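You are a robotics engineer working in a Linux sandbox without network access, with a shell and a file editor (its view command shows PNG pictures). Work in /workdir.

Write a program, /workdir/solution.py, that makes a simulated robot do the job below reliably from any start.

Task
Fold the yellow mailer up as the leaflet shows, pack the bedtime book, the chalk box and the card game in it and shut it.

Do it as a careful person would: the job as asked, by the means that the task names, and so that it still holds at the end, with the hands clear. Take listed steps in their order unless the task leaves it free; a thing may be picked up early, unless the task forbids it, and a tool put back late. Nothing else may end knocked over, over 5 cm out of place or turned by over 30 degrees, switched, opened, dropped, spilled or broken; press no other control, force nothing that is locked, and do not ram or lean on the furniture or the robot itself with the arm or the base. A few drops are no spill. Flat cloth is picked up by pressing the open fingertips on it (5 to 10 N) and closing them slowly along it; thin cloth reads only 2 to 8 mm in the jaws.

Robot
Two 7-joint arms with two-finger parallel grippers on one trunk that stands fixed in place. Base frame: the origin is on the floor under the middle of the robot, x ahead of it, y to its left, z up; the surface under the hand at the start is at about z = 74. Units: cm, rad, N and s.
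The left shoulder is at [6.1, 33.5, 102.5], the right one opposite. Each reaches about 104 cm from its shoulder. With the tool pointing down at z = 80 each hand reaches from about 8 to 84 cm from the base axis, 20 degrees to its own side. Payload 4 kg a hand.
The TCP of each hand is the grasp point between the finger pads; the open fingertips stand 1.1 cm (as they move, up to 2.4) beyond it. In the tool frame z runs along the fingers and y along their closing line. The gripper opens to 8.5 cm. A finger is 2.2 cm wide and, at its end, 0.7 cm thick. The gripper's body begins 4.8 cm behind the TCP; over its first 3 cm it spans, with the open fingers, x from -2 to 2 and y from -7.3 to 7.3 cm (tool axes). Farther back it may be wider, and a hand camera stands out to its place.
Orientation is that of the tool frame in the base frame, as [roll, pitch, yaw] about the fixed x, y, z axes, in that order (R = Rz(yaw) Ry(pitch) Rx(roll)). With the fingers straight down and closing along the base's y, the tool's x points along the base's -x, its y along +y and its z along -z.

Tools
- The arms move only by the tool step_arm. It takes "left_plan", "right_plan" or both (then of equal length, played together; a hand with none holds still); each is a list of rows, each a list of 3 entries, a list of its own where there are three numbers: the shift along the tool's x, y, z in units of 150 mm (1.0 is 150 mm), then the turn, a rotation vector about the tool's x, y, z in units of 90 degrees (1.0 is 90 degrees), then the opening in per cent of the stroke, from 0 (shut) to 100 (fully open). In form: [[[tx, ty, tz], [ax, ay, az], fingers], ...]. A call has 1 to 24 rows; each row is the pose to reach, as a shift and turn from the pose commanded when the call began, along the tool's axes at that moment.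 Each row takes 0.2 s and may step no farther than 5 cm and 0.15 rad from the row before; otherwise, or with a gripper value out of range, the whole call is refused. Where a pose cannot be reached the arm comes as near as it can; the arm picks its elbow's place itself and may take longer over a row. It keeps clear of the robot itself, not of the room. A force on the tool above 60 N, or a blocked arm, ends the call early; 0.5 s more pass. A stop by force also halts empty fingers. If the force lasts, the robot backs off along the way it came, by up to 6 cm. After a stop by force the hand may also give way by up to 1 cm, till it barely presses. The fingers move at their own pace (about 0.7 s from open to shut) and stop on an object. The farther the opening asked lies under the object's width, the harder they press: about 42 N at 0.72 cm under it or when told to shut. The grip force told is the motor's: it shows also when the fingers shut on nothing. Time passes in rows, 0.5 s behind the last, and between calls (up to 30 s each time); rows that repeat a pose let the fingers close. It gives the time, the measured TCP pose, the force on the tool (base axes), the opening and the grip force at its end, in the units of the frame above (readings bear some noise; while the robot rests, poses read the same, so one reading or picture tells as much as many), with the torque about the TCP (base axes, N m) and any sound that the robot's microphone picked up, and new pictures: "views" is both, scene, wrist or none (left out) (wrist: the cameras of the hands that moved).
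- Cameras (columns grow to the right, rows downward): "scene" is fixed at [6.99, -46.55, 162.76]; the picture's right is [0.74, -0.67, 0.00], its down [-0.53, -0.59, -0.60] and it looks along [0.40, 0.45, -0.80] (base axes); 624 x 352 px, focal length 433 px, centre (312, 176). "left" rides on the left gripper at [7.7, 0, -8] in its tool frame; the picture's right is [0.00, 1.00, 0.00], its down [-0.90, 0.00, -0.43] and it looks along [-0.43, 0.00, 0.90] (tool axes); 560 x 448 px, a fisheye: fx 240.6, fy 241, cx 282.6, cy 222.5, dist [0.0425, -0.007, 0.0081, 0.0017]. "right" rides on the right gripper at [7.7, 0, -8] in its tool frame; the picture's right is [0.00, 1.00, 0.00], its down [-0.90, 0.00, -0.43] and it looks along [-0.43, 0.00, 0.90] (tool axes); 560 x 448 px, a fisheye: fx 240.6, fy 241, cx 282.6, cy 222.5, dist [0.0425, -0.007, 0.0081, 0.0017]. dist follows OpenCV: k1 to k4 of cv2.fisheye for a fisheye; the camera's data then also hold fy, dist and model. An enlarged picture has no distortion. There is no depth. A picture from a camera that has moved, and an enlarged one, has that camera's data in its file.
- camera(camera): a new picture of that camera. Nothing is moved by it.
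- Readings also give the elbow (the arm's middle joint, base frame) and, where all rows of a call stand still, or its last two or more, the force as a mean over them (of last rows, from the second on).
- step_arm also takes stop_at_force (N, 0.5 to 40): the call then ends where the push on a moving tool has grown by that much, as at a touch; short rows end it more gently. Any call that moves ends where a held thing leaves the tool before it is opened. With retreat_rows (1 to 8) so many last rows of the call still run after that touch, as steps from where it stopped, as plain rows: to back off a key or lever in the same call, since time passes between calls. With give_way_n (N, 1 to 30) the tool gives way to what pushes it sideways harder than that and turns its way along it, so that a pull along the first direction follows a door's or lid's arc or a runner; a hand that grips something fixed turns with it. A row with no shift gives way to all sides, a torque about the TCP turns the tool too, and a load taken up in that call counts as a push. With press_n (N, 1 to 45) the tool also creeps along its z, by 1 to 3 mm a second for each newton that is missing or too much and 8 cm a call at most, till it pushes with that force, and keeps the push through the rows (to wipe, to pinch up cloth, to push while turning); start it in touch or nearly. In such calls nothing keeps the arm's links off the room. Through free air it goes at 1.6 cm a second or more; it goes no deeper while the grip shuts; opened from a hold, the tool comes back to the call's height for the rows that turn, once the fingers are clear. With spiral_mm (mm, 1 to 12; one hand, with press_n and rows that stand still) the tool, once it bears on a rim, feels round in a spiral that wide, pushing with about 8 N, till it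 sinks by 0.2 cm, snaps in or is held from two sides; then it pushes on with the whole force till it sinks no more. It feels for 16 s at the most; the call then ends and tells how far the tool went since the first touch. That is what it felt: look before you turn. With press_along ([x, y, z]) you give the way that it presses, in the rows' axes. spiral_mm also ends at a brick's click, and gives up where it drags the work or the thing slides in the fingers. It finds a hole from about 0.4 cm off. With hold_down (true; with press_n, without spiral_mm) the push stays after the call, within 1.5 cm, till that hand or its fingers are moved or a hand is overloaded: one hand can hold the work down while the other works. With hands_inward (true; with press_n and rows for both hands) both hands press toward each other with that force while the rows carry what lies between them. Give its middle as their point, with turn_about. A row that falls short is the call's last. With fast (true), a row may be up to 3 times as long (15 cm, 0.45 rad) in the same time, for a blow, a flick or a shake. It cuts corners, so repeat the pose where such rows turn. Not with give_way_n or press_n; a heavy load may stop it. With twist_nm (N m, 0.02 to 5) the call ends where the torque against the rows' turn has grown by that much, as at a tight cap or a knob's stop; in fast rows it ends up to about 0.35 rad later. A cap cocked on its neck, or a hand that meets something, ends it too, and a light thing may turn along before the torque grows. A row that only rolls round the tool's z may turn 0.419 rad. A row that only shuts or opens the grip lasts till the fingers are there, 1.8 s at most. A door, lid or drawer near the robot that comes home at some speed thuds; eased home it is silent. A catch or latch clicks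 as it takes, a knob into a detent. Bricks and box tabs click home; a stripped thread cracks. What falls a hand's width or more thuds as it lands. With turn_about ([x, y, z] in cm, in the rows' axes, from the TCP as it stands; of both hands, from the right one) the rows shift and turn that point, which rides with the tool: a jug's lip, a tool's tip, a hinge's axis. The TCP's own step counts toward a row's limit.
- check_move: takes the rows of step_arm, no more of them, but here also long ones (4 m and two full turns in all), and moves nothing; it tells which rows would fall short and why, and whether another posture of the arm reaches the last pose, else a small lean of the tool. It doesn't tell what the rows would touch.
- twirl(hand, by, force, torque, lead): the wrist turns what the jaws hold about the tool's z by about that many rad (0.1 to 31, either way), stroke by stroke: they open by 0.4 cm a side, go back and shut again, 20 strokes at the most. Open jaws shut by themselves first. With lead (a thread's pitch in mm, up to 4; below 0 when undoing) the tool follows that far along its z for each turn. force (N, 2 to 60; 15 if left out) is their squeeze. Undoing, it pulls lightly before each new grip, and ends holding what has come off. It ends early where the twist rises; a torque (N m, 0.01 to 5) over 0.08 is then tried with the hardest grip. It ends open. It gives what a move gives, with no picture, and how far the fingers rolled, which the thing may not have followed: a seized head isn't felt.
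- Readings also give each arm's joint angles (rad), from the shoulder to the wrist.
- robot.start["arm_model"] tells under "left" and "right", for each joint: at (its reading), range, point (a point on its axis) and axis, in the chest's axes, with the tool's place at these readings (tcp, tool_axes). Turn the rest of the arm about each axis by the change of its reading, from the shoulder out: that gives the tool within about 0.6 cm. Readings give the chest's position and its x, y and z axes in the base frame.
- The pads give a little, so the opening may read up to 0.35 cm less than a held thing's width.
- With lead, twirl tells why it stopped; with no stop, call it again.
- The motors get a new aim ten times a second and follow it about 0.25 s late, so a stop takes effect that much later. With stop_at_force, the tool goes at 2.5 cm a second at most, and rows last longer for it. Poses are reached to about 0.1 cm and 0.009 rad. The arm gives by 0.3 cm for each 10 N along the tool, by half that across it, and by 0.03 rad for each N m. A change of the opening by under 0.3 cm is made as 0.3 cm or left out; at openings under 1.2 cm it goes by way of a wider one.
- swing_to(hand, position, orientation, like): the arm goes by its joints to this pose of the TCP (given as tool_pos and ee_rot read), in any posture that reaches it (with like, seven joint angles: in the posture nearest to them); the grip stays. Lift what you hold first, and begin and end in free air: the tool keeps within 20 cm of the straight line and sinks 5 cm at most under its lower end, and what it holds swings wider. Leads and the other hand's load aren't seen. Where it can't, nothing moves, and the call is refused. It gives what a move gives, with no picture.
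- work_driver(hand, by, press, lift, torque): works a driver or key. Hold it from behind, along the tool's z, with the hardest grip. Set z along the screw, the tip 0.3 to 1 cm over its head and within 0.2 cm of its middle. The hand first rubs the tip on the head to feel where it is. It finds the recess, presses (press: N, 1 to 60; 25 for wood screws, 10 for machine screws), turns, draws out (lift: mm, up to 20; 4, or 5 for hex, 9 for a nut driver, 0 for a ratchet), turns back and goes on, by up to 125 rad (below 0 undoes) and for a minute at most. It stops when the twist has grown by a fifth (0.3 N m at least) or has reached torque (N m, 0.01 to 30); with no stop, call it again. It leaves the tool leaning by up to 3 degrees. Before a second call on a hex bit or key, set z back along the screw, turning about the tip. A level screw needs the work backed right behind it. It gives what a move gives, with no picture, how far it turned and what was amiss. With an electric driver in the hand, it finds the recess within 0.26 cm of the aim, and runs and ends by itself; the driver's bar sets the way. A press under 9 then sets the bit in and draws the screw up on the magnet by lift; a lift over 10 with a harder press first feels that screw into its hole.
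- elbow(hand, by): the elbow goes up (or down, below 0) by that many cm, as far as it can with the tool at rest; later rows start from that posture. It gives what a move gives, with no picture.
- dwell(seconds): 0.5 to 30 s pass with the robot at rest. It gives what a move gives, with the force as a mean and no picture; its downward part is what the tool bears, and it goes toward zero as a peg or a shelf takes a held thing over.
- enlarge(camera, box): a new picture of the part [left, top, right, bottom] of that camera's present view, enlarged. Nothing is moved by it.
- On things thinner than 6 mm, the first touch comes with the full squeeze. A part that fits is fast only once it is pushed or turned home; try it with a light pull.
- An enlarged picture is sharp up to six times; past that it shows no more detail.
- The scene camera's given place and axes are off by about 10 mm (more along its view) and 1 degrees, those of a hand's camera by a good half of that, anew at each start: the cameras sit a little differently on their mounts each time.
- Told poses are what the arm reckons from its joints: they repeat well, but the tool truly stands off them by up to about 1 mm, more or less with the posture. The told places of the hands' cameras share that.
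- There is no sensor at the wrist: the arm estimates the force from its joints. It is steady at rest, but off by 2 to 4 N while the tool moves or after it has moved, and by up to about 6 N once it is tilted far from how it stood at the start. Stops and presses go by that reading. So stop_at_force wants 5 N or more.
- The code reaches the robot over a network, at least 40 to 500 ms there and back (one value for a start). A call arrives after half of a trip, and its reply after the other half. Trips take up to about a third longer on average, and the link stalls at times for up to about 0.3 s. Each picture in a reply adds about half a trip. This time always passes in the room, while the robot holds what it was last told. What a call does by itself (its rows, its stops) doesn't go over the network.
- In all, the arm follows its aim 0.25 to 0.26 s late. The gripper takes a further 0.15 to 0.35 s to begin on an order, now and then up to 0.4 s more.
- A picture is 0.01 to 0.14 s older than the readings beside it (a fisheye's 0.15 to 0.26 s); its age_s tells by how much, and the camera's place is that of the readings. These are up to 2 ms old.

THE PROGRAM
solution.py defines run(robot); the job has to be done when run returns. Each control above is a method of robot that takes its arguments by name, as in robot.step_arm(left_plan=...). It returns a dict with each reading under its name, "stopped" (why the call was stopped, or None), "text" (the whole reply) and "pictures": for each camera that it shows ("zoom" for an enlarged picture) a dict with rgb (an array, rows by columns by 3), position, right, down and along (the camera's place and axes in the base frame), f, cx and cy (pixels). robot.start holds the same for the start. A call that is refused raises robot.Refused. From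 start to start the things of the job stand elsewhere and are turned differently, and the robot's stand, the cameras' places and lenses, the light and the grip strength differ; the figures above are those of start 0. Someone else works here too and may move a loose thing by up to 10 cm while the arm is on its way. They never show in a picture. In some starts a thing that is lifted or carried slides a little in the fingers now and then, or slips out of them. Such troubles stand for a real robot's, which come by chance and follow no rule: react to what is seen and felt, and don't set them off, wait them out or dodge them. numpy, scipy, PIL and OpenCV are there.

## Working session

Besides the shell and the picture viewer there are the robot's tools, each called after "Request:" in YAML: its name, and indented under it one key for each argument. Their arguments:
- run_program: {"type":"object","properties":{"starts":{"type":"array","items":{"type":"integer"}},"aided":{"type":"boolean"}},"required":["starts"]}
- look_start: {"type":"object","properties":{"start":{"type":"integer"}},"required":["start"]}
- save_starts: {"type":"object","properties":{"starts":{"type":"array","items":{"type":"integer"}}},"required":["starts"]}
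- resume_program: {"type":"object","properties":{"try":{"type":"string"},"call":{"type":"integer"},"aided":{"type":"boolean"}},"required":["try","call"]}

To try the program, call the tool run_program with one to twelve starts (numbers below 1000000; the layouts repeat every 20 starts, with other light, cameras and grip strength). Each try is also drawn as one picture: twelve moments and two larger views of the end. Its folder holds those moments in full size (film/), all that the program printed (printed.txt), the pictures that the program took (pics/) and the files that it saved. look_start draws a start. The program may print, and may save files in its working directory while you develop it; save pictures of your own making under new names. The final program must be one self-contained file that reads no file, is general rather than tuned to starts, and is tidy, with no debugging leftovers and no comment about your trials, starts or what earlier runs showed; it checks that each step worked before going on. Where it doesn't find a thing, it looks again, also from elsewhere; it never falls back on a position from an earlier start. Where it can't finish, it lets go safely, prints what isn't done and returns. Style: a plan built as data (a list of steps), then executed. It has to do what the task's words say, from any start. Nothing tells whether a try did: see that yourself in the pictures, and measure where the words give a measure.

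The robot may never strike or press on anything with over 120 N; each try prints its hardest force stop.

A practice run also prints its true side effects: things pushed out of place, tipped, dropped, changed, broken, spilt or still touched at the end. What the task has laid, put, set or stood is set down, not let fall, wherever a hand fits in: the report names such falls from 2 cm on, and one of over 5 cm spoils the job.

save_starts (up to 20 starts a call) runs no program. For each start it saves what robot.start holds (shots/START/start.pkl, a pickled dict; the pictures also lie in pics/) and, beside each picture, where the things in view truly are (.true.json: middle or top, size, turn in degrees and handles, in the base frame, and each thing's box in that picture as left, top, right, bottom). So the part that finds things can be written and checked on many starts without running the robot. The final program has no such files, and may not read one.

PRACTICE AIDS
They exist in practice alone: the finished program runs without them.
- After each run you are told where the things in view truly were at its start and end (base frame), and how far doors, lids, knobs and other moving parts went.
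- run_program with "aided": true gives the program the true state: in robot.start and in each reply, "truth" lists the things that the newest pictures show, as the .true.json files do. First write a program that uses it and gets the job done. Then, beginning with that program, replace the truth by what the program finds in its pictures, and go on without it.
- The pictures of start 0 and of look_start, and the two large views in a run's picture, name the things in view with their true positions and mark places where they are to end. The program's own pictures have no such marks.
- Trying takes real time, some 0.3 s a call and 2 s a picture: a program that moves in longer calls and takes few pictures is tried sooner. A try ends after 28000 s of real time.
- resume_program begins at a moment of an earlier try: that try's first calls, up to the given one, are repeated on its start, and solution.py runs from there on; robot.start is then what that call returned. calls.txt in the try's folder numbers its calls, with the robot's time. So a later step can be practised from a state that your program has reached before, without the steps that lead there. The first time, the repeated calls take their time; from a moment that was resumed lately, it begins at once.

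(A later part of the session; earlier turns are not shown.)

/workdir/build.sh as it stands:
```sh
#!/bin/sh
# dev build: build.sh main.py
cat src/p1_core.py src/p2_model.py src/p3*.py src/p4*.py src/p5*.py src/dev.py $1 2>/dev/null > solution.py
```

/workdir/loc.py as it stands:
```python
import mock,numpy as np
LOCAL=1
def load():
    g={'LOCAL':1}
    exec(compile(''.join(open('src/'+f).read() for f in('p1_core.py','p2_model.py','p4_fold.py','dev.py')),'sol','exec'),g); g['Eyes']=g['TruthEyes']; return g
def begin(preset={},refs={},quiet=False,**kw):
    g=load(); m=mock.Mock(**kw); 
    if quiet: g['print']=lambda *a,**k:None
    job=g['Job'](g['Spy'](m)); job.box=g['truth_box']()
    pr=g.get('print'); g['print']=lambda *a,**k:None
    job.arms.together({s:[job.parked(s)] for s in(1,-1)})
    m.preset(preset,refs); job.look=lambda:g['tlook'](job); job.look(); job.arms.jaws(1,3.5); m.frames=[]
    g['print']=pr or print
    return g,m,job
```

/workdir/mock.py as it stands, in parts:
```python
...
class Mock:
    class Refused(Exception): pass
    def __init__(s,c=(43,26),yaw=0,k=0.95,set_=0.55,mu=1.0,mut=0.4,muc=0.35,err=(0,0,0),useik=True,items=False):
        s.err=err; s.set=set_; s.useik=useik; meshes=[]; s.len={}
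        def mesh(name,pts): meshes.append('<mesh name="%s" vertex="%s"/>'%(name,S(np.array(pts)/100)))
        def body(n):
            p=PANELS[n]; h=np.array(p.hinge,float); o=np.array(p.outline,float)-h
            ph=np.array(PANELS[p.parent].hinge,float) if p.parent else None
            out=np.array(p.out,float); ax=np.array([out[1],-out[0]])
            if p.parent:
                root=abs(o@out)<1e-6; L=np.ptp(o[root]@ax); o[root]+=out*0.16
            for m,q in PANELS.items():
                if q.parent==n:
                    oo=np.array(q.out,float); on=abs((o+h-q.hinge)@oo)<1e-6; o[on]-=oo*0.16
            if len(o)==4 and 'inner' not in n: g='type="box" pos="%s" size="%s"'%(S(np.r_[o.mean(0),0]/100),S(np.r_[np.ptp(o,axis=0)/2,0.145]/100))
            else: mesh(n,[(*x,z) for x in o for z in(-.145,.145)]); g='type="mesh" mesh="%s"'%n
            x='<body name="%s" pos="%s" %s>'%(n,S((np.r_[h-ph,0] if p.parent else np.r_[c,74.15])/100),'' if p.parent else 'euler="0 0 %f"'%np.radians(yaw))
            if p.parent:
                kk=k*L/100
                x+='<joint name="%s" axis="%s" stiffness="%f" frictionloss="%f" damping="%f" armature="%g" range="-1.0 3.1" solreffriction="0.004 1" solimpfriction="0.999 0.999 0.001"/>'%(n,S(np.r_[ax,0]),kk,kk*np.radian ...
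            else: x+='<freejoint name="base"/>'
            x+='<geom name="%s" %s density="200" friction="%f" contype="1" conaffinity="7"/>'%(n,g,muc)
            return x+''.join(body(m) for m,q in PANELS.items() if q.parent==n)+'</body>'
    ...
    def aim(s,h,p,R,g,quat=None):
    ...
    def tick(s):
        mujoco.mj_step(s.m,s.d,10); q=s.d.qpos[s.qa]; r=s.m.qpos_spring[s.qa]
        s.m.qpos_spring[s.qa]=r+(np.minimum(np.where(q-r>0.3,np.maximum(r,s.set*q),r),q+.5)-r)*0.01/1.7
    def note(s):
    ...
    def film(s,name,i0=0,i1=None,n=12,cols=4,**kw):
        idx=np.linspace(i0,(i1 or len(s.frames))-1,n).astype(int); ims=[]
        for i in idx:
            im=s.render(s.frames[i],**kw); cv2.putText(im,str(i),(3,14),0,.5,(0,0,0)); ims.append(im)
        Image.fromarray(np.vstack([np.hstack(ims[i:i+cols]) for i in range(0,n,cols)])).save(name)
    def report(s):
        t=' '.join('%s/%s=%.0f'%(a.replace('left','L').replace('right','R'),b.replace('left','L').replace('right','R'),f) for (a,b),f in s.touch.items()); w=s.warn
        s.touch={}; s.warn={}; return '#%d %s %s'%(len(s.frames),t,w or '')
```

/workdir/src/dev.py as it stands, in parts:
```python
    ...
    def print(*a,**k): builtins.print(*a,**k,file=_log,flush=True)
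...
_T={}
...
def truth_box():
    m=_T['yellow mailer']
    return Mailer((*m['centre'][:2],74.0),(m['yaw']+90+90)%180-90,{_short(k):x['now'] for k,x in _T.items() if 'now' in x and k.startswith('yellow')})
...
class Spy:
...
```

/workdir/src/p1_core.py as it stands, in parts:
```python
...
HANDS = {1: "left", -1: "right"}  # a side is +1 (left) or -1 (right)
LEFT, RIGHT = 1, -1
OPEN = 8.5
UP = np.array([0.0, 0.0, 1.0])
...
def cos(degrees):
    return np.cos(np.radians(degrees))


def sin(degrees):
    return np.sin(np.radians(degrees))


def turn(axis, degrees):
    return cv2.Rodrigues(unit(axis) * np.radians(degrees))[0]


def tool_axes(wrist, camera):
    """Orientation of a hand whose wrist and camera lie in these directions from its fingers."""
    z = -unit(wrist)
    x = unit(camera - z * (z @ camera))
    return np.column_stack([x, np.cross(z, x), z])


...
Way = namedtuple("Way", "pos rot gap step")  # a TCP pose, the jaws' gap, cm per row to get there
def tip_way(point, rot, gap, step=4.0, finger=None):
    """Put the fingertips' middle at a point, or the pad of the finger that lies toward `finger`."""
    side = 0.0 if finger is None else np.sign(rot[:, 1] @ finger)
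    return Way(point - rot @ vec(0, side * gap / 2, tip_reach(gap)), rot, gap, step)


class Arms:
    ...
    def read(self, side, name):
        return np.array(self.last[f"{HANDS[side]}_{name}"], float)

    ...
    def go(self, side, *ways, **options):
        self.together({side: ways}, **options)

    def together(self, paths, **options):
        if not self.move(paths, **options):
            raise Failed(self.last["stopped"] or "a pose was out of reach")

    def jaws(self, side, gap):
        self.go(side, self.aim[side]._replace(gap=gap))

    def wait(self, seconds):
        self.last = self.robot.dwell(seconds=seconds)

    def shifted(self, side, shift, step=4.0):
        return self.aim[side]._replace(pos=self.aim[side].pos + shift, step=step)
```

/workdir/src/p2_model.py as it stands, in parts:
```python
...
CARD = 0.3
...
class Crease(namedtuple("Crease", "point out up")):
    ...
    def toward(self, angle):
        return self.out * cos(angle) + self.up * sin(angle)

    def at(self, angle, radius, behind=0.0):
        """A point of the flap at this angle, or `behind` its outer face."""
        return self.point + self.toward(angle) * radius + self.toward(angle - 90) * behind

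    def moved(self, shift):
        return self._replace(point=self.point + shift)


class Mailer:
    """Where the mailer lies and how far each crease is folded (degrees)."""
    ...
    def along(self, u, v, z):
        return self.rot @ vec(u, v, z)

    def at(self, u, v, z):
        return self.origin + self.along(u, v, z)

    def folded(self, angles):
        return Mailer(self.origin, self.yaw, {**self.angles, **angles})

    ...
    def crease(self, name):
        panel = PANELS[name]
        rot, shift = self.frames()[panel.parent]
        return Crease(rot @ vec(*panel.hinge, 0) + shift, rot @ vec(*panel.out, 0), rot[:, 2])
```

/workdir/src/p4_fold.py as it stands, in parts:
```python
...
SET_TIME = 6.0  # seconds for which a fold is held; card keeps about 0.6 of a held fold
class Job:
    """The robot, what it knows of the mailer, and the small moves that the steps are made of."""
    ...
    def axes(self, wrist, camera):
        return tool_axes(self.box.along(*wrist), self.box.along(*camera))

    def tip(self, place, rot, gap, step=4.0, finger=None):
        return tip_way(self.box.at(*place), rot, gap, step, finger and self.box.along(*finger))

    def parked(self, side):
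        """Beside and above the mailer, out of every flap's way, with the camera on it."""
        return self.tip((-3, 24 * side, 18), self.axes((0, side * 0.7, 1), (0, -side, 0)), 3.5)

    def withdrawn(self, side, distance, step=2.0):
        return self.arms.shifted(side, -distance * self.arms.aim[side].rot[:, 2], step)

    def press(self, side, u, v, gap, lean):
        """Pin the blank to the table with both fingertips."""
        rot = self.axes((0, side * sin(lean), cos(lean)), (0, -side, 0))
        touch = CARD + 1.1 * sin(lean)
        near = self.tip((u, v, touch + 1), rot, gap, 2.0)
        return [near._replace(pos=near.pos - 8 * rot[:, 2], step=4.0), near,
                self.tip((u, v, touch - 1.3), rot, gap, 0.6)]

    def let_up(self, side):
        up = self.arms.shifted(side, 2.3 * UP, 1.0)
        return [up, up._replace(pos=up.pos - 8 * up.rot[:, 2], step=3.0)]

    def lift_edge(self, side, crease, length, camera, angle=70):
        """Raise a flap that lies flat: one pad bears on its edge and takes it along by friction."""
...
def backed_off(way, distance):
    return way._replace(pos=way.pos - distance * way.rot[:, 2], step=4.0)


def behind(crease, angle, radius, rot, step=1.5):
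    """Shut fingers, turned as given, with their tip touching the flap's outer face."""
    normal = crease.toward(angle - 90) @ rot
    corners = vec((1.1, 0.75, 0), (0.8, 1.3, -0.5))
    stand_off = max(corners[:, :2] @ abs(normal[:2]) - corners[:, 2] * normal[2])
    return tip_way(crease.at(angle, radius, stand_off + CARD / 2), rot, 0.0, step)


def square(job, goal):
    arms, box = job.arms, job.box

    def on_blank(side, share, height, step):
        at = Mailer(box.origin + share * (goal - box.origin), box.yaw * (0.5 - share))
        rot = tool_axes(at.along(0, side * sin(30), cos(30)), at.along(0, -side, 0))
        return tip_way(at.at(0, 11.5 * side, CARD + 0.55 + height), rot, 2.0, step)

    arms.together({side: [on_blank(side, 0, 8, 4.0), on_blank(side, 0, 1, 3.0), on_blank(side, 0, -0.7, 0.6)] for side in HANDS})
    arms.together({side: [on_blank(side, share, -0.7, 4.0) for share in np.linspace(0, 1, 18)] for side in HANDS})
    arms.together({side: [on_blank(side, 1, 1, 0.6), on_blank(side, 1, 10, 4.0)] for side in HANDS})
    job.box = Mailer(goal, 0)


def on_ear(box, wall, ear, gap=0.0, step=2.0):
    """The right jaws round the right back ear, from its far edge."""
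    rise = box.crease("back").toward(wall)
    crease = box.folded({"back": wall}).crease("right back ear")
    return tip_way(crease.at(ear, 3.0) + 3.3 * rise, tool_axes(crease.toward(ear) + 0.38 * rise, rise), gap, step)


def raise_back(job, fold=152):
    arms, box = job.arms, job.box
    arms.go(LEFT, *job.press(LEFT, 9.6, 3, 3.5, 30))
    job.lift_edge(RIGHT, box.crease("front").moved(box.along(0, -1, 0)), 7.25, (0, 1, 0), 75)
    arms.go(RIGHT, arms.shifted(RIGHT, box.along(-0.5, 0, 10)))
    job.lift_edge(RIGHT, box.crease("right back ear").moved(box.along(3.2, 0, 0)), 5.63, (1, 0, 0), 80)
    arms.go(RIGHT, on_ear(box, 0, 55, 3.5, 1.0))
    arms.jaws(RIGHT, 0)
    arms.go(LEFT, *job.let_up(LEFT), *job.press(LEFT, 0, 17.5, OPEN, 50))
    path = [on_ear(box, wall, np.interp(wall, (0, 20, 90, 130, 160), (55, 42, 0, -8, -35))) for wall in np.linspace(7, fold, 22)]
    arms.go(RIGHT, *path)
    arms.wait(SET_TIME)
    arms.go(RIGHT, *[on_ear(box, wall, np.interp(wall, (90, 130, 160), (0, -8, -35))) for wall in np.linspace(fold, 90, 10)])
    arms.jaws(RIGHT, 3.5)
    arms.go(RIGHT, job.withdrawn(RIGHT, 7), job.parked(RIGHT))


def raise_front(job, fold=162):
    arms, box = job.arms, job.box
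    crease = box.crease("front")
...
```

```bash
cd /workdir && cat lg; cat > lg <<'E'
#!/bin/sh
# lg [n runs] [width] [first line]
for d in $(ls -d runs/*/ | tail -${1:-1}); do echo $d $(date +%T); tail -n +${3:-1} $d/log.txt | cut -c1-${2:-190}; done
E
./lg 1 150
```

```text
#!/bin/bash
d=$(ls -d /workdir/runs/*/ | tail -${1:-1} | head -1); echo $d $(date +%T); cut -c1-${2:-190} $d/log.txt
runs/017_start1/ 06:06:10
[1] square:8 t5 L[-1  3 12] g2.0 e130 R[-4 -3 12] g2.1 e131 (44.3 11.9 0.0 -29 t0)   
[2] square:9 t9 L[ 4 -5 14] g2.0 e132 R[-2 -8 13] g2.0 e121 (44.4 23.7 0.0 -8 t0)   
[3] square:10 t11 L[ 1  2 -2] g2.0 e139 R[-1 -2 -1] g2.0 e127 (44.3 23.9 0.1 -8 t0)   
[4] run:3 t13 L[ 1  2 -1] g3.5 e136 R[-1 -1 -1] g3.5 e136 (44.3 23.9 0.1 -8 t0)   
LOOK (44.3 23.9 -8.0) 
[7] raise_back:2 t19 L[-5  3 24] g3.7 e127 (44.3 23.9 0.1 -8 t0)   
[8] lift_edge:7 t23 R[-7  2  4] g3.6 e123 (44.3 23.9 0.1 -8 t0)   
[9] lift_edge:9 t27 R[1 0 2] g3.5 e124 (45.1 23.8 0.1 -8 t0) f=20  
[10] raise_back:4 t29 R[-1  2  0] g3.5 e128 (45.1 23.8 0.1 -8 t0)   
[11] lift_edge:7 t34 R[-3 -9  6] g3.7 e126 (45.1 23.8 0.1 -8 t0)   
[12] lift_edge:9 t38 R[-1  1  1] g3.5 e127 (45.1 23.8 0.1 -8 t0) rbe=30  
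[13] raise_back:6 t40 R[-1 -2  0] g3.5 e120 (45.1 23.8 0.1 -8 t0) rbe=38  
[14] raise_back:7 t41 R[-1 -1  0] g0.3 e120 (45.1 23.8 0.1 -8 t0) rbe=54  
[15] raise_back:8 t43 L[ 0  3 -1] g3.4 e128 (45.1 23.8 0.1 -7 t0)  ['stopped in row 4 (left hand): the held thing left the tool; the commanded pose is
[16] raise_back:8 t47 L[-4  4 24] g8.6 e119 (45.1 23.8 0.1 -8 t0)   
[17] raise_back:10 t52 R[ 2 -4 -1] g0.3 e103 (44.7 23.7 0.8 -9 t2) rbe=4 li=2 lo=-1 b=82  
[18] raise_back:10 t56 R[ 1 -7  0] g0.7 e122 (43.8 23.9 0.2 -12 t1) rbe=-25 lo=0 lbe=-12 b=143  
[19] raise_back:11 t63 L[-4  2 25] g8.6 e119 R[ 1 -6  0] g0.6 e122 (43.8 23.9 0.2 -12 t0) lbe=-21 b=145  
[20] raise_back:12 t67 R[-5 -2 -3] g0.3 e102 (44.3 24.0 0.7 -10 t2) rbe=-2 lbe=-8 b=89  
[21] raise_back:13 t68 R[-3 -4 -2] g3.5 e102 (44.4 24.0 0.1 -10 t0) li=0 b=83  
[22] raise_back:14 t72 R[-1 -2 -2] g3.5 e138 (44.4 24.0 0.1 -10 t0)   
LOOK (44.4 24.0 -10.0) f=20 b=84 lbe=-9 rbe=-3
[25] raise_front:11 t76 R[-1  1  0] g0.0 e122 (44.4 24.0 0.1 -10 t0)   
[26] raise_front:12 t80 R[-13  -6  20] g0.0 e121 (44.6 24.0 0.0 -9 t0) f=140 lfe=-5 rfe=-5  
[27] raise_front:13 t87 L[ 0  3 24] g8.6 e119 R[-7 -2 13] g0.0 e120 (44.6 24.0 0.0 -9 t0) f=148 lfe=-27 rfe=-27  
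[28] raise_front:14 t90 R[0 0 0] g0.0 e124 (44.6 24.0 0.1 -9 t0) f=86 lfe=-11 rfe=-11  
[29] raise_front:15 t93 R[-1 -1  0] g3.5 e139 (44.6 24.0 0.1 -9 t0)   
LOOK (44.6 24.0 -9.0) f=87 b=84 lfe=-12 lbe=-9 rfe=-12 rbe=-3
[32] fold_ear:9 t98 R[-3 -4 -1] g0.0 e110 (44.6 24.0 0.1 -9 t0)   
[33] fold_ear:10 t102 R[-2 -4 -1] g0.0 e121 (44.6 24.0 0.1 -9 t0) rbe=138 b=81  
[34] fold_ear:11 t108 L[ 0  3 24] g8.6 e119 R[-2 -4 -1] g0.0 e121 (44.6 24.0 0.1 -9 t0)   
[35] fold_ear:12 t112 R[-1 -1 -2] g0.0 e124 (44.6 24.0 0.1 -9 t0) rbe=81 b=78  
LOOK (44.6 24.0 -9.0) f=87 b=80 lfe=-12 lbe=-9 rfe=-12 rbe=81
[38] fold_ear:9 t115 R[-1 -2  1] g0.0 e130 (44.6 24.0 0.1 -9 t0)   
[39] fold_ear:10 t120 R[ 0 -4  0] g0.0 e122 (44.7 24.0 0.1 -9 t0) rfe=143 rbe=99 f=82  
[40] fold_ear:11 t126 L[ 0  3 24] g8.6 e119 R[-1 -4 -1] g0.0 e122 (44.7 24.0 0.1 -9 t0)   
[41] fold_ear:12 t130 R[ 0 -3  0] g0.0 e131 (44.7 24.0 0.1 -9 t0) rfe=83 rbe=81 b=75  
LOOK (44.7 24.0 -9.0) f=82 b=78 lfe=-12 lbe=-9 rfe=84 rbe=81
[44] hold_front:3 t134 R[-2 -2  0] g3.0 e129 (44.7 24.0 0.1 -9 t0)   
[45] hold_front:4 t137 R[ 0 -2  0] g0.3 e130 (44.7 24.0 0.1 -9 t0) f=89  
[46] hold_front:5 t140 L[ 0  3 -2] g3.5 e133 (44.6 24.1 0.1 -9 t0)   
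LOOK (44.6 24.1 -9.0) f=90 b=76 lfe=-12 lbe=-9 rfe=84 rbe=81
[49] fold_ear:9 t143 L[1 4 0] g0.0 e113 (44.5 24.0 0.0 -9 t0)   
[50] fold_ear:10 t147 L[ 1  3 -1] g0.0 e123 (44.6 24.0 0.1 -9 t0) lbe=138 b=82  
[51] fold_ear:11 t154 L[ 1  3 -1] g0.0 e123 R[ 0 -2  3] g0.3 e130 (44.6 24.0 0.1 -9 t0) lbe=135 b=77  
[52] fold_ear:12 t157 L[ 1  2 -1] g0.0 e122 (44.6 24.0 0.1 -9 t0) lbe=78  
LOOK (44.6 24.0 -9.0) f=90 b=77 lfe=-12 lbe=79 rfe=84 rbe=81
[55] fold_ear:9 t160 L[ 1  3 -2] g0.0 e130 (44.6 24.0 0.1 -9 t0)   
[56] fold_ear:10 t164 L[ 2  4 -2] g0.0 e127 (44.6 23.9 0.0 -9 t0) lfe=146 lbe=100  
[57] fold_ear:11 t171 L[ 2  3 -2] g0.0 e127 R[ 0 -3  2] g0.3 e130 (44.6 23.9 0.0 -9 t0)   
[58] fold_ear:12 t174 L[ 1  1 -2] g0.0 e129 (44.6 24.0 0.0 -9 t0) lfe=85 lbe=78 b=73  
LOOK (44.6 24.0 -9.0) f=90 b=76 lfe=86 lbe=79 rfe=84 rbe=81
[61] roll_side:12 t179 L[ 0  4 -2] g0.0 e85 R[-2 -2  0] g0.3 e127 (44.5 23.9 1.2 -9 t7) ro=6  
[62] roll_side:13 t181 L[ 1  4 -1] g0.0 e88 (44.4 23.4 0.7 -9 t4) li=9 lt=10 lo=9 ro=3  
[63] roll_side:14 t182 R[-4 -6  2] g0.3 e129 (44.5 24.0 0.1 -9 t0) lo=18 ro=0  
[64] roll_side:15 t187 L[1 2 1] g5.2 e112 (44.6 24.0 0.0 -9 t0) li=12 lt=47 lo=90 lfe=90 lbe=95  
[65] roll_side:16 t190 L[-1  3 19] g4.3 e110 (44.6 24.0 0.0 -9 t0) lt=36 li=94 lbe=92  
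[66] roll_side:19 t191 L[ 1 -9 17] g4.7 e109 (44.6 24.0 0.0 -9 t0) lt=32 li=103 lbe=89  
[67] roll_side:19 t192 L[ -1 -12  17] g4.7 e109 (44.6 24.3 0.1 -9 t0) li=105  
[68] roll_side:19 t194 L[ -2 -14  16] g4.7 e109 (44.6 24.4 0.1 -8 t0)   
[69] roll_side:19 t195 L[ -3 -15  15] g4.6 e109 (44.6 24.5 0.1 -8 t0) li=107  
LOOK (44.6 24.5 -8.0) f=89 b=75 lfe=90 lbe=89 lo=89 lt=32 li=107 rfe=84 rbe=81
```

```bash
cd /workdir && cat > e.py <<'E'
Eyes=TruthEyes
def run(robot):
    job=Job(Spy(robot)); job.box=truth_box(); a=job.arms; b=job.box
    a.aim[RIGHT]=a.aim[RIGHT]._replace(gap=0); at=a.aim[RIGHT]; c=b.crease('front')
    def w(ang,gap):
        R=turn(b.along(0,1,0),ang-90); return Way(c.point+R@(at.pos-c.point),R@at.rot,gap,2.0)
    def f(): a.wait(0.5); return _T['yellow mailer front wall']['now']
    a.jaws(RIGHT,5); print('open',f())
    for ang,hold in((70,0),(90,0),(55,0),(90,0),(55,5),(90,0),(35,0),(90,0)):
        a.jaws(RIGHT,0); a.go(RIGHT,*[w(x,0) for x in np.linspace(getattr(a,'ang',90),ang,5)]); a.ang=ang
        if hold: a.wait(hold)
        a.jaws(RIGHT,8); print('to',ang,hold,f())
E
./build.sh e.py
```

```text
(no output)
```

Request:
resume_program:
  try: "017_start1"
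  call: 60
  aided: true

```text
start 1: the program ran to its end; ended at 245 s after 35 calls; force stops 0; side effects: none; picture: runs/018_start1/film.png
truly, at the start (base frame, cm): yellow mailer middle [44.3, 11.9, 74.1], turned -119.0 degrees; bedtime book middle [53.2, -39.5, 75.3], turned 109.0 degrees; yellow mailer inside top [44.6, 11.7, 74.3], turned -119.0 degrees; chalk box middle [50.3, -31.2, 75.3], turned 19.0 degrees; card game middle [47.4, -22.9, 75.3], turned 19.0 degrees; yellow mailer back wall middle [52.9, 7.2, 74.1], turned to -0.0 degrees (shut 90.0, open 0.0); gift tray middle [50.3, -31.2, 74.5], turned 19.0 degrees; yellow mailer front wall middle [35.7, 16.6, 74.1], turned to 0.0 degrees (shut 90.0, open 0.0); yellow mailer right outer wall middle [37.8, 0.0, 74.1], turned to 0.0 degrees (shut 90.0, open 0.0); yellow mailer left outer wall middle [50.7, 23.8, 74.1], turned to 0.0 degrees (shut 90.0, open 0.0); yellow mailer right back ear middle [46.9, -3.5, 74.1], turned to 0.0 degrees (shut 90.0, open 0.0); yellow mailer left back ear middle [58.6, 18.1, 74.1], turned to 0.0 degrees (shut 90.0, open 0.0); yellow mailer right front ear middle [29.9, 5.8, 74.1], turned to -0.0 degrees (shut 90.0, open 0.0); yellow mailer left front ear middle [41.6, 27.3, 74.1], turned to -0.0 degrees (shut 90.0, open 0.0); yellow mailer right wall top middle [35.9, -3.5, 74.1], turned to 0.0 degrees (shut 90.0, open 0.0); yellow mailer left wall top middle [52.6, 27.3, 74.1], turned to 0.0 degrees (shut 90.0, open 0.0)
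truly, at the end (base frame, cm): yellow mailer middle [44.6, 24.0, 74.1], turned -99.0 degrees; bedtime book middle [53.2, -39.5, 75.3], turned 109.0 degrees; yellow mailer inside top [45.0, 23.9, 74.3], turned -99.0 degrees; chalk box middle [50.3, -31.2, 75.3], turned 19.0 degrees; card game middle [47.4, -22.9, 75.3], turned 19.0 degrees; yellow mailer right front ear middle [39.6, 14.9, 77.8], turned to 83.5 degrees (shut 90.0, open 0.0); yellow mailer front wall middle [38.4, 25.0, 77.8], turned to 87.4 degrees (shut 90.0, open 0.0); yellow mailer right outer wall middle [42.5, 10.7, 74.2], turned to 0.0 degrees (shut 90.0, open 0.0); yellow mailer right back ear middle [47.7, 13.5, 78.4], turned to 80.9 degrees (shut 90.0, open 0.0); yellow mailer left inner wall middle [48.0, 45.1, 74.2], turned to 0.2 degrees (shut 90.0, open 0.0); yellow mailer left wall top middle [47.4, 41.3, 74.2], turned to -0.2 degrees (shut 90.0, open 0.0); yellow mailer left front ear middle [42.7, 34.2, 77.8], turned to 85.3 degrees (shut 90.0, open 0.0); yellow mailer left outer wall middle [46.8, 37.3, 74.2], turned to 0.4 degrees (shut 90.0, open 0.0); yellow mailer right wall top middle [41.9, 6.7, 74.2], turned to 0.8 degrees (shut 90.0, open 0.0); yellow mailer left back ear middle [50.9, 33.2, 78.4], turned to 78.6 degrees (shut 90.0, open 0.0); yellow mailer left lid wing middle [56.7, 33.6, 86.8], turned to 0.1 degrees (shut 90.0, open 0.0)
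truly, parts that move: yellow mailer back wall turns from 90 (shut) to 0 (open) degrees: -0 at the start, -0.1 to 89.8 on the way, 75.7 at the end; yellow mailer front wall turns from 90 (shut) to 0 (open) degrees: 0 at the start, 0 to 148.5 on the way, 87.4 at the end; yellow mailer right outer wall turns from 90 (shut) to 0 (open) degrees: 0 at the start, -0.3 to 0.5 on the way, 0 at the end; yellow mailer left outer wall turns from 90 (shut) to 0 (open) degrees: 0 at the start, -1.8 to 0.9 on the way, 0.4 at the end; yellow mailer right back ear turns from 90 (shut) to 0 (open) degrees: 0 at the start, -27.3 to 138.3 on the way, 80.9 at the end; yellow mailer left back ear turns from 90 (shut) to 0 (open) degrees: 0 at the start, -21.2 to 138.5 on the way, 78.6 at the end; yellow mailer right front ear turns from 90 (shut) to 0 (open) degrees: -0 at the start, -27.8 to 143.3 on the way, 83.5 at the end; yellow mailer left front ear turns from 90 (shut) to 0 (open) degrees: -0 at the start, -27.8 to 146.3 on the way, 85.3 at the end
```

```bash
cd /workdir && ./lg 1 150 | grep -v '^\['; ./lg 1 150 | tail -3
```

```text
runs/018_start1/ 06:13:28
open 87.5
to 70 0 69.8
to 90 0 87.5
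to 55 0 69.7
to 90 0 87.5
to 55 5 69.7
to 90 0 87.5
to 35 0 69.7
to 90 0 87.4
[34] run:10 t243 R[-2 -2 -2] g8.1 e130 (44.6 24.0 0.0 -9 t0) f=87  
[35] f:0 t244 L[ 1  1 -1] g0.0 e129 R[-2 -2 -2] g8.1 e130 (44.6 24.0 0.0 -9 t0)   
to 90 0 87.4
```

```bash
cd /workdir
python3 - <<'E'
s=open('mock.py').read()
s=s.replace("set_=0.55","set_=0.535").replace("np.radians(10),kk*0.03","np.radians(8.9),kk*0.03")
s=s.replace("r+(np.minimum(np.where(q-r>0.3,np.maximum(r,s.set*q),r),q+.5)-r)*0.01/1.7","r+(np.maximum(r,s.set*q)-r)*0.01/1.5")
open('mock.py','w').write(s)
s=open('src/p4_fold.py').read()
s=s[:s.index("def square(")]+'''def square(job, goal):
    arms, box = job.arms, job.box

    def on_blank(side, share, height, step):
        at = Mailer(box.origin + 1.06 * share * (goal - box.origin), box.yaw * (0.5 - 1.15 * share))
        rot = tool_axes(at.along(0, side * sin(30), cos(30)), at.along(0, -side, 0))
        return tip_way(at.at(0, 11.5 * side, CARD + 0.55 + height), rot, 2.0, step)

    arms.together({side: [on_blank(side, 0, 8, 4.0), on_blank(side, 0, 1, 3.0), on_blank(side, 0, -0.45, 0.6)] for side in HANDS})
    arms.together({side: [on_blank(side, share, -0.45, 4.5) for share in np.linspace(0, 1, 11)] for side in HANDS})
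    arms.together({side: [on_blank(side, 1, 1, 0.8), on_blank(side, 1, 10, 4.0), job.parked(side)] for side in HANDS})
    job.box = Mailer(goal, 0)


def raise_front(job, fold=172):
    arms, box = job.arms, job.box
    crease = box.crease("front").moved(box.along(0, -1.5, 0))
    arms.go(LEFT, *job.press(LEFT, 7, 3, 5.0, 45))
    job.lift_edge(RIGHT, crease, 7.25, (0, 1, 0), 75)
    rot = tool_axes(crease.toward(82), box.along(0, 1, 0))

    def pushing(angle, step=1.5):
        touch = crease.at(angle, 7.25) - 1.5 * crease.toward(max(angle, 82))
        return tip_way(touch + crease.toward(-8) * np.interp(angle, (110, 150), (1.3, 0.9)), rot, 0.0, step)

    arms.go(RIGHT, arms.shifted(RIGHT, box.along(-0.5, 0, 5)), arms.shifted(RIGHT, box.along(-4, 0, 5))._replace(gap=0))
    arms.go(RIGHT, *[pushing(a) for a in np.linspace(20, fold, 16)])
    arms.wait(SET_TIME + 3)
    arms.go(RIGHT, *[pushing(a) for a in np.linspace(fold, 75, 9)], backed_off(pushing(75), 8), job.parked(RIGHT))


def on_ear(box, wall, ear, gap=0.0, step=2.0):
    """The right jaws round the right back ear, from its far edge."""
    rise = box.crease("back").toward(wall)
    crease = box.folded({"back": wall}).crease("right back ear")
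    return tip_way(crease.at(ear, 2.8) + 3.8 * rise, tool_axes(crease.toward(ear) + 0.38 * rise, rise), gap, step)


def raise_back(job):
    arms, box = job.arms, job.box
    job.lift_edge(RIGHT, box.crease("right back ear").moved(box.along(3.6, 0, 0)), 5.63, (1, 0, 0), 80)
    arms.go(RIGHT, on_ear(box, 0, 55, 3.5, 1.0))
    arms.jaws(RIGHT, 0)
    arms.go(LEFT, *job.let_up(LEFT), *job.press(LEFT, 0, 17.5, OPEN, 50))
    path = [on_ear(box, wall, np.interp(wall, (0, 20, 90, 125, 160), (55, 42, 0, -12, -54))) for wall in np.linspace(7, 160, 23)]
    arms.go(RIGHT, *path, path[-1]._replace(pos=path[-1].pos + 1.0 * box.crease("back").toward(255), step=0.3))
    arms.wait(SET_TIME + 3)
    arms.go(RIGHT, *path[:12:-1])
    arms.jaws(RIGHT, 3.5)
    arms.go(RIGHT, job.withdrawn(RIGHT, 7), job.parked(RIGHT))


def fold_ear(job, side, wall, fold=156):
    arms, box = job.arms, job.box.folded({"front": 90, "back": 88})
    crease = box.crease(f"{HANDS[side]} {wall} ear").moved(2.5 * UP)

    def pushing(angle, step=1.5):
        steep = 1.3 if wall == "front" else np.interp(angle, (20, 100), (0.6, 0.75))
        return behind(crease, angle, 4.2, tool_axes(crease.toward(np.interp(angle, (-50, 20, 100), (-30, 0, 24))) + steep * UP, UP), step)

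    first = pushing(-60, 2.5)
    arms.go(side, backed_off(first, 10), first)
    arms.go(side, *[pushing(a) for a in np.linspace(-45, fold, 17)])
    arms.wait(SET_TIME)
    arms.go(side, *[pushing(a) for a in np.linspace(fold, 60, 8)], backed_off(pushing(60), 10))


def stand_back(job, side, angle=90):
    arms, box = job.arms, job.box
    crease = box.crease("back").moved(box.along(0, 7.5 * side, 0))
    rot = job.axes((0.45, side, 0.5), (0, 0, 1))
    first = behind(crease, 55, 5.5, rot, 2.5)
    arms.go(side, backed_off(first, 13), first, behind(crease, 75, 5.5, rot), behind(crease, angle, 5.5, rot, 0.4))
    arms.go(side, first, backed_off(first, 13), job.parked(side))


def on_front(job, side, box, gap, step):
    rot = tool_axes(box.along(0, side * sin(40), cos(40)), box.along(0, -side, 0))
    return tip_way(box.at(-6.15, 5 * side, 4.9), rot, gap, step)


def hold_front(job, side):
    arms = job.arms
    grip = on_front(job, side, job.box, 4.0, 1.5)
    arms.go(side, job.parked(side), grip._replace(pos=grip.pos + 6 * UP, step=4.0), grip)
    arms.jaws(side, 0)
    arms.go(-side, *job.let_up(-side), job.parked(-side))


def let_go(job, side):
    job.arms.jaws(side, 4)
    job.arms.go(side, job.arms.shifted(side, 7 * UP, 2.5), job.parked(side))


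def tilted(job, side, degrees):
    """The hand that holds the mailer, turned about the base's edge on its own side."""
    at, pivot, rot = job.arms.aim[side], job.box.at(0, 9.83 * side, 0), turn(job.box.along(-side, 0, 0), degrees)
    return Way(pivot + rot @ (at.pos - pivot), rot @ at.rot, at.gap, 0.3)


def roll_side(job, side):
    arms, box = job.arms, job.box
    root = box.crease(f"{HANDS[side]} outer").moved(box.along(-0.5, 0, 0))

    def ridge(outer, inner):
        return root._replace(point=root.at(outer, 7.29) + 0.7 * root.toward((outer + inner) / 2))

    def lifting(outer, inner, radius, step=1.5):
        lean, roll = np.interp(outer, (10, 80), (35, 0)), np.interp(outer, (10, 70), (70, 0))
        rot = job.axes((-0.27, side * sin(lean), cos(lean)), (-cos(roll), -side * sin(roll), 0))
        return behind(ridge(outer, inner), inner, radius, rot, step)

    upright = job.axes((-0.27, 0, 1), (-1, 0, 0))

    def rolling(outer, inner, gap, step=0.8):
        return tip_way(ridge(outer, inner).at(inner, 3.8, CARD / 2), upright, gap, step, -root.out)

    level = arms.aim[-side]._replace(step=0.3)
    first = lifting(6, 6, 10, 2.5)
    arms.together({-side: [tilted(job, -side, 7)], side: [first._replace(pos=first.pos + 10 * UP, step=4.0), first]})
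    arms.go(side, lifting(8, 8, 5), lifting(12, 30, 4.6))
    arms.go(-side, level)
    arms.go(side, *[lifting(a, a + np.interp(a, (20, 70), (35, 60)), 4.2) for a in range(20, 71, 10)])
    arms.go(side, rolling(80, 145, 5, 1.5), rolling(90, 160, 5, 1.5),
            *[rolling(92, inner, gap) for inner, gap in ((170, 5), (180, 5), (190, 5), (200, 4.6), (210, 4.2), (220, 3.8), (228, 3.4))])
    for gap in (2.6, 1.8, 1.3, 0.8):
        arms.go(side, *[job.tip((-0.5, side * (10.05 - gap / 2), 4.2), upright, gap)] * 2)
'''
open('src/p4_fold.py','w').write(s)
E
cat > t1.py <<'E'
from loc import *
g,m,job=begin(c=(44,26),yaw=0)
try:
    for f,*a in [('raise_front',),('raise_back',),('fold_ear',-1,'back'),('fold_ear',-1,'front'),('hold_front',-1),('fold_ear',1,'back'),('fold_ear',1,'front'),('stand_back',1),('roll_side',1),('let_go',-1),('roll_side',-1)]:
        g[f](job,*a); job.look()
except g['Failed'] as e: print('FAIL',e)
m.film('pics/m.png',n=12,i0=len(m.frames)-70,az=200,el=25,dist=55,at=[0,8,7])
E
sed -i "s/for (a,b),f in s.touch.items()); w=s.warn/for (a,b),f in s.touch.items() if abs(f-getattr(s,'old',{}).get((a,b),-9))>2.5); s.old=s.touch; w={k:float(v) for k,v in s.warn.items()}/" mock.py
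time python3 t1.py 2>&1 | cut -c1-230
```

```text
[5] raise_front:3 t7 L[ 0  0 30] g5.0 e123 (44.0 26.0 0.0 0 t0)   #16 La pad/base=8 Lb pad/back=8 
[6] lift_edge:7 t11 R[-8  0  6] g3.5 e124 (44.0 26.0 0.0 0 t0)   #34 Rb pad/table=5 Rb pad/front=4 
[7] lift_edge:9 t14 R[0 0 0] g3.5 e125 (44.0 26.0 0.0 0 t0) f=22  #53 Rb pad/table=0 Ra pad/front=0 
[8] raise_front:11 t15 R[0 0 0] g-0.0 e128 (44.0 26.0 0.0 0 t0)   #58  
[9] raise_front:12 t20 R[-2  0 12] g-0.0 e121 (44.0 26.0 0.0 0 t0) f=168 lfe=-26 rfe=-26  #79 Ra step/front=3 Ra pad/front=7 L outer/L front ear=9 R outer/R front ear=9 base/L front ear=123 base/R front ear=123 
[10] raise_front:13 t29 L[ 0  0 30] g5.0 e123 R[-2  0 11] g-0.0 e121 (44.0 26.0 0.0 0 t0)   #80 base/L front ear=137 base/R front ear=137 
[11] raise_front:14 t33 R[0 0 0] g3.5 e139 (44.0 26.0 0.0 0 t0) f=99 lfe=-8 rfe=-8  #100 Ra step/front=1 
LOOK (44.0 26.0 0.0) f=99 lfe=-8 rfe=-8
[14] lift_edge:7 t37 R[ 0 -8  6] g3.5 e123 (44.0 26.0 0.0 0 t0)   #123 Ra pad/table=5 Ra pad/R back ear=4 
[15] lift_edge:9 t41 R[0 0 0] g3.5 e124 (44.0 26.0 0.0 0 t0) rbe=27  #141 Ra pad/table=1 Ra pad/R back ear=7 
[16] raise_back:3 t42 R[ 0 -1  0] g3.5 e117 (44.0 26.0 0.0 0 t0) rbe=38  #148 Ra pad/R back ear=1 
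[17] raise_back:4 t43 R[0 0 1] g0.3 e117 (44.0 26.0 0.0 0 t0) rbe=55  #151 Ra pad/R back ear=9 Rb pad/R back ear=9 
[18] raise_back:5 t47 L[ 0  0 30] g8.5 e120 (44.0 26.1 0.0 0 t0)   #171 La pad/base=3 Lb pad/back=3 Ra pad/R back ear=13 Rb pad/R back ear=22 La pad/L inner=8 Lb pad/L inner=8 
[19] raise_back:7 t53 R[ 0  2 -1] g0.3 e101 (44.0 26.1 0.1 0 t0) b=83 l=-7 lt=-2 rbe=4  #197 Ra pad/R back ear=17 
[20] raise_back:7 t57 R[ 2 -1 19] g0.3 e127 (43.9 26.0 0.0 0 t0) f=85 b=160 l=-20 lbe=-22 li=2 rbe=-53  #220 Rb pad/R back ear=16 L outer/L back ear=8 base/L back ear=37 front/L wing=1 
[21] raise_back:8 t66 L[ 0  0 29] g8.5 e120 R[ 1  0 16] g0.3 e127 (43.9 26.0 0.0 0 t0) l=-22  #221 base/L back ear=43 front/lid=0 L outer/L back ear=5 Rb pad/R back ear=13 
[22] raise_back:9 t70 R[-1  2  0] g0.3 e101 (43.9 26.0 0.1 0 t0) b=97 l=0 lbe=-8 rbe=-3  #238 base/L back ear=37 Rb pad/R back ear=19 
[23] raise_back:10 t71 R[0 0 0] g3.5 e101 (43.9 26.0 0.0 0 t0) b=91 rbe=17  #241 Rb pad/R back ear=0 
[24] raise_back:11 t73 R[0 0 0] g3.5 e139 (43.9 26.0 0.0 0 t0) rbe=20  #252  
LOOK (43.9 26.0 -0.3) f=84 b=90 lfe=-7 lbe=-8 lt=-3 li=3 rfe=-7 rbe=20
[27] fold_ear:9 t75 R[0 0 0] g-0.0 e105 (43.9 26.0 0.0 0 t0)   #264  
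[28] fold_ear:10 t79 R[-1 -3  1] g0.0 e110 (43.9 26.0 0.0 0 t0) b=86 rbe=151  #283 Rb step/R back ear=1 Rb pad/R back ear=2 Ra pad/R back ear=5 
[29] fold_ear:11 t85 L[ 0  0 30] g8.5 e120 R[-1 -2  0] g0.0 e110 (44.0 26.1 0.0 0 t0) lfe=-6 rfe=-6 rbe=149  #284 Ra pad/R back ear=2 
[30] fold_ear:12 t88 R[0 0 0] g0.0 e117 (44.1 26.1 0.0 0 t0) rbe=88  #297 Rb pad/R back ear=0 
LOOK (44.1 26.1 0.1) f=84 b=85 lfe=-6 lbe=-8 lt=-3 li=3 rfe=-6 rbe=88
[33] fold_ear:9 t90 R[0 0 0] g0.0 e124 (44.1 26.1 0.0 0 t0)   #308  
[34] fold_ear:10 t94 R[ 1 -4  0] g0.0 e124 (44.2 26.2 0.1 0 t0) f=87 rfe=153 rbe=96  #327 Ra step/R front ear=2 R outer/R front ear=6 Ra pad/R front ear=5 Rb pad/R front ear=6 Ra link/R back ear=1 
[35] fold_ear:11 t100 L[ 0  2 31] g8.5 e120 R[ 0 -2  0] g-0.0 e124 (44.1 26.2 0.0 0 t0) b=84 rbe=98  #328 Rb pad/R front ear=2 
[36] fold_ear:12 t102 R[0 0 0] g0.0 e133 (44.1 26.2 0.0 0 t0) rfe=90 rbe=88  #341 Ra pad/R front ear=0 
LOOK (44.1 26.2 0.2) f=86 b=84 lfe=-6 lbe=-7 lt=-3 li=3 rfe=90 rbe=88
[39] hold_front:3 t105 R[0 0 0] g4.0 e128 (44.1 26.2 0.0 0 t0)   #356  
[40] hold_front:4 t106 R[0 0 0] g0.3 e128 (44.1 26.2 0.0 0 t0) f=90  #359 Ra pad/front=6 Rb pad/front=6 
[41] hold_front:5 t109 L[0 0 0] g3.5 e135 (44.1 26.2 0.0 0 t0)   #371 La pad/L inner=3 Lb pad/L inner=3 
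LOOK (44.1 26.2 0.2) f=90 b=84 lfe=-6 lbe=-7 lt=-3 li=3 rfe=89 rbe=88
[44] fold_ear:9 t111 L[0 0 0] g-0.0 e105 (44.1 26.2 0.0 0 t0)   #383  {'left UNREACHED': 4.0, 'left j4': 0.48, 'left j6': 1.99}
[45] fold_ear:10 t115 L[-1  4  0] g0.0 e119 (44.2 25.8 0.0 0 t0) b=88 lbe=145  #402 Ra pad/front=11 Rb pad/front=11 La step/L back ear=1 base/R front ear=1 La pad/L back ear=3 base/R back ear=0 Lb pad/L back ear=4 
[46] fold_ear:11 t121 L[-1  3  0] g0.0 e119 R[ 1 -3  0] g0.3 e128 (44.2 25.9 0.0 0 t0) lbe=147  #403  
[47] fold_ear:12 t123 L[0 0 0] g-0.0 e121 (44.1 26.1 0.0 0 t0) lfe=-9 lbe=87  #416 La pad/L back ear=1 
LOOK (44.1 26.1 0.1) f=90 b=87 lfe=-9 lbe=87 lt=-3 li=3 rfe=89 rbe=87
[50] fold_ear:9 t126 L[0 0 0] g-0.0 e129 (44.1 26.1 0.0 0 t0)   #427 Ra pad/front=6 Rb pad/front=6 {'left j4': 2.43}
[51] fold_ear:10 t129 L[1 5 0] g0.0 e126 (44.1 25.8 0.1 0 t0) lfe=151 lbe=96  #446 Ra pad/front=11 Rb pad/front=10 Lb step/L front ear=1 Lb pad/L front ear=3 La pad/L front ear=4 Lb link/L back ear=1 
[52] fold_ear:11 t135 L[1 3 0] g0.0 e126 R[-1 -4  0] g0.3 e128 (44.1 25.9 0.0 0 t0) lbe=98 rfe=88  #447 Ra pad/front=6 Rb pad/front=6 
[53] fold_ear:12 t138 L[0 0 0] g-0.0 e129 (44.1 26.2 0.0 0 t0) lfe=90 lbe=87  #460  
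LOOK (44.1 26.2 0.2) f=90 b=87 lfe=90 lbe=87 lt=-3 li=2 rfe=88 rbe=87
[56] stand_back:5 t142 L[0 0 0] g0.0 e107 (44.1 26.2 0.1 0 t1)   #480 La link/L wing=1 {'left UNREACHED': 4.7, 'left j4': 0.51, 'left j6': 1.97}
[57] stand_back:6 t145 L[0 0 0] g3.5 e133 (44.1 26.2 0.0 0 t0)   #494  {'left UNREACHED': 5.7}
LOOK (44.1 26.2 0.2) f=90 b=89 lfe=89 lbe=87 lt=-3 li=2 rfe=88 rbe=87
[60] roll_side:19 t147 L[0 0 6] g-0.0 e120 R[0 0 0] g0.3 e122 (44.1 26.1 1.2 0 t7) ro=7  #505 La pad/table=6 
[61] roll_side:20 t149 L[1 4 1] g-0.0 e123 (44.1 25.6 1.0 0 t6) lo=7 lt=4 li=6  #513 La pad/table=28 Lb step/L inner=6 Lb fol/L inner=4 
[62] roll_side:21 t150 R[ 0 -1  1] g0.3 e128 (44.1 26.1 0.1 0 t0) lo=15 lt=10 li=11  #519 Lb step/L inner=1 
[63] roll_side:22 t153 L[1 1 0] g-0.0 e139 (44.0 26.1 0.2 0 t2) f=92 lo=68 lt=33 li=29 rbe=86  #534 L outer/L back ear=1 base/L front ear=0 base/R front ear=0 Lb pad/L inner=1 
[64] roll_side:23 t155 L[ 1  4 66] g3.4 e138 (44.0 26.1 0.0 0 t0) f=90 lbe=89 lo=87 lt=71 li=32  #547 L outer/L front ear=0 La pad/L top=60 
FAIL force 60
real	0m23.559s
user	0m23.527s
sys	0m0.100s
```

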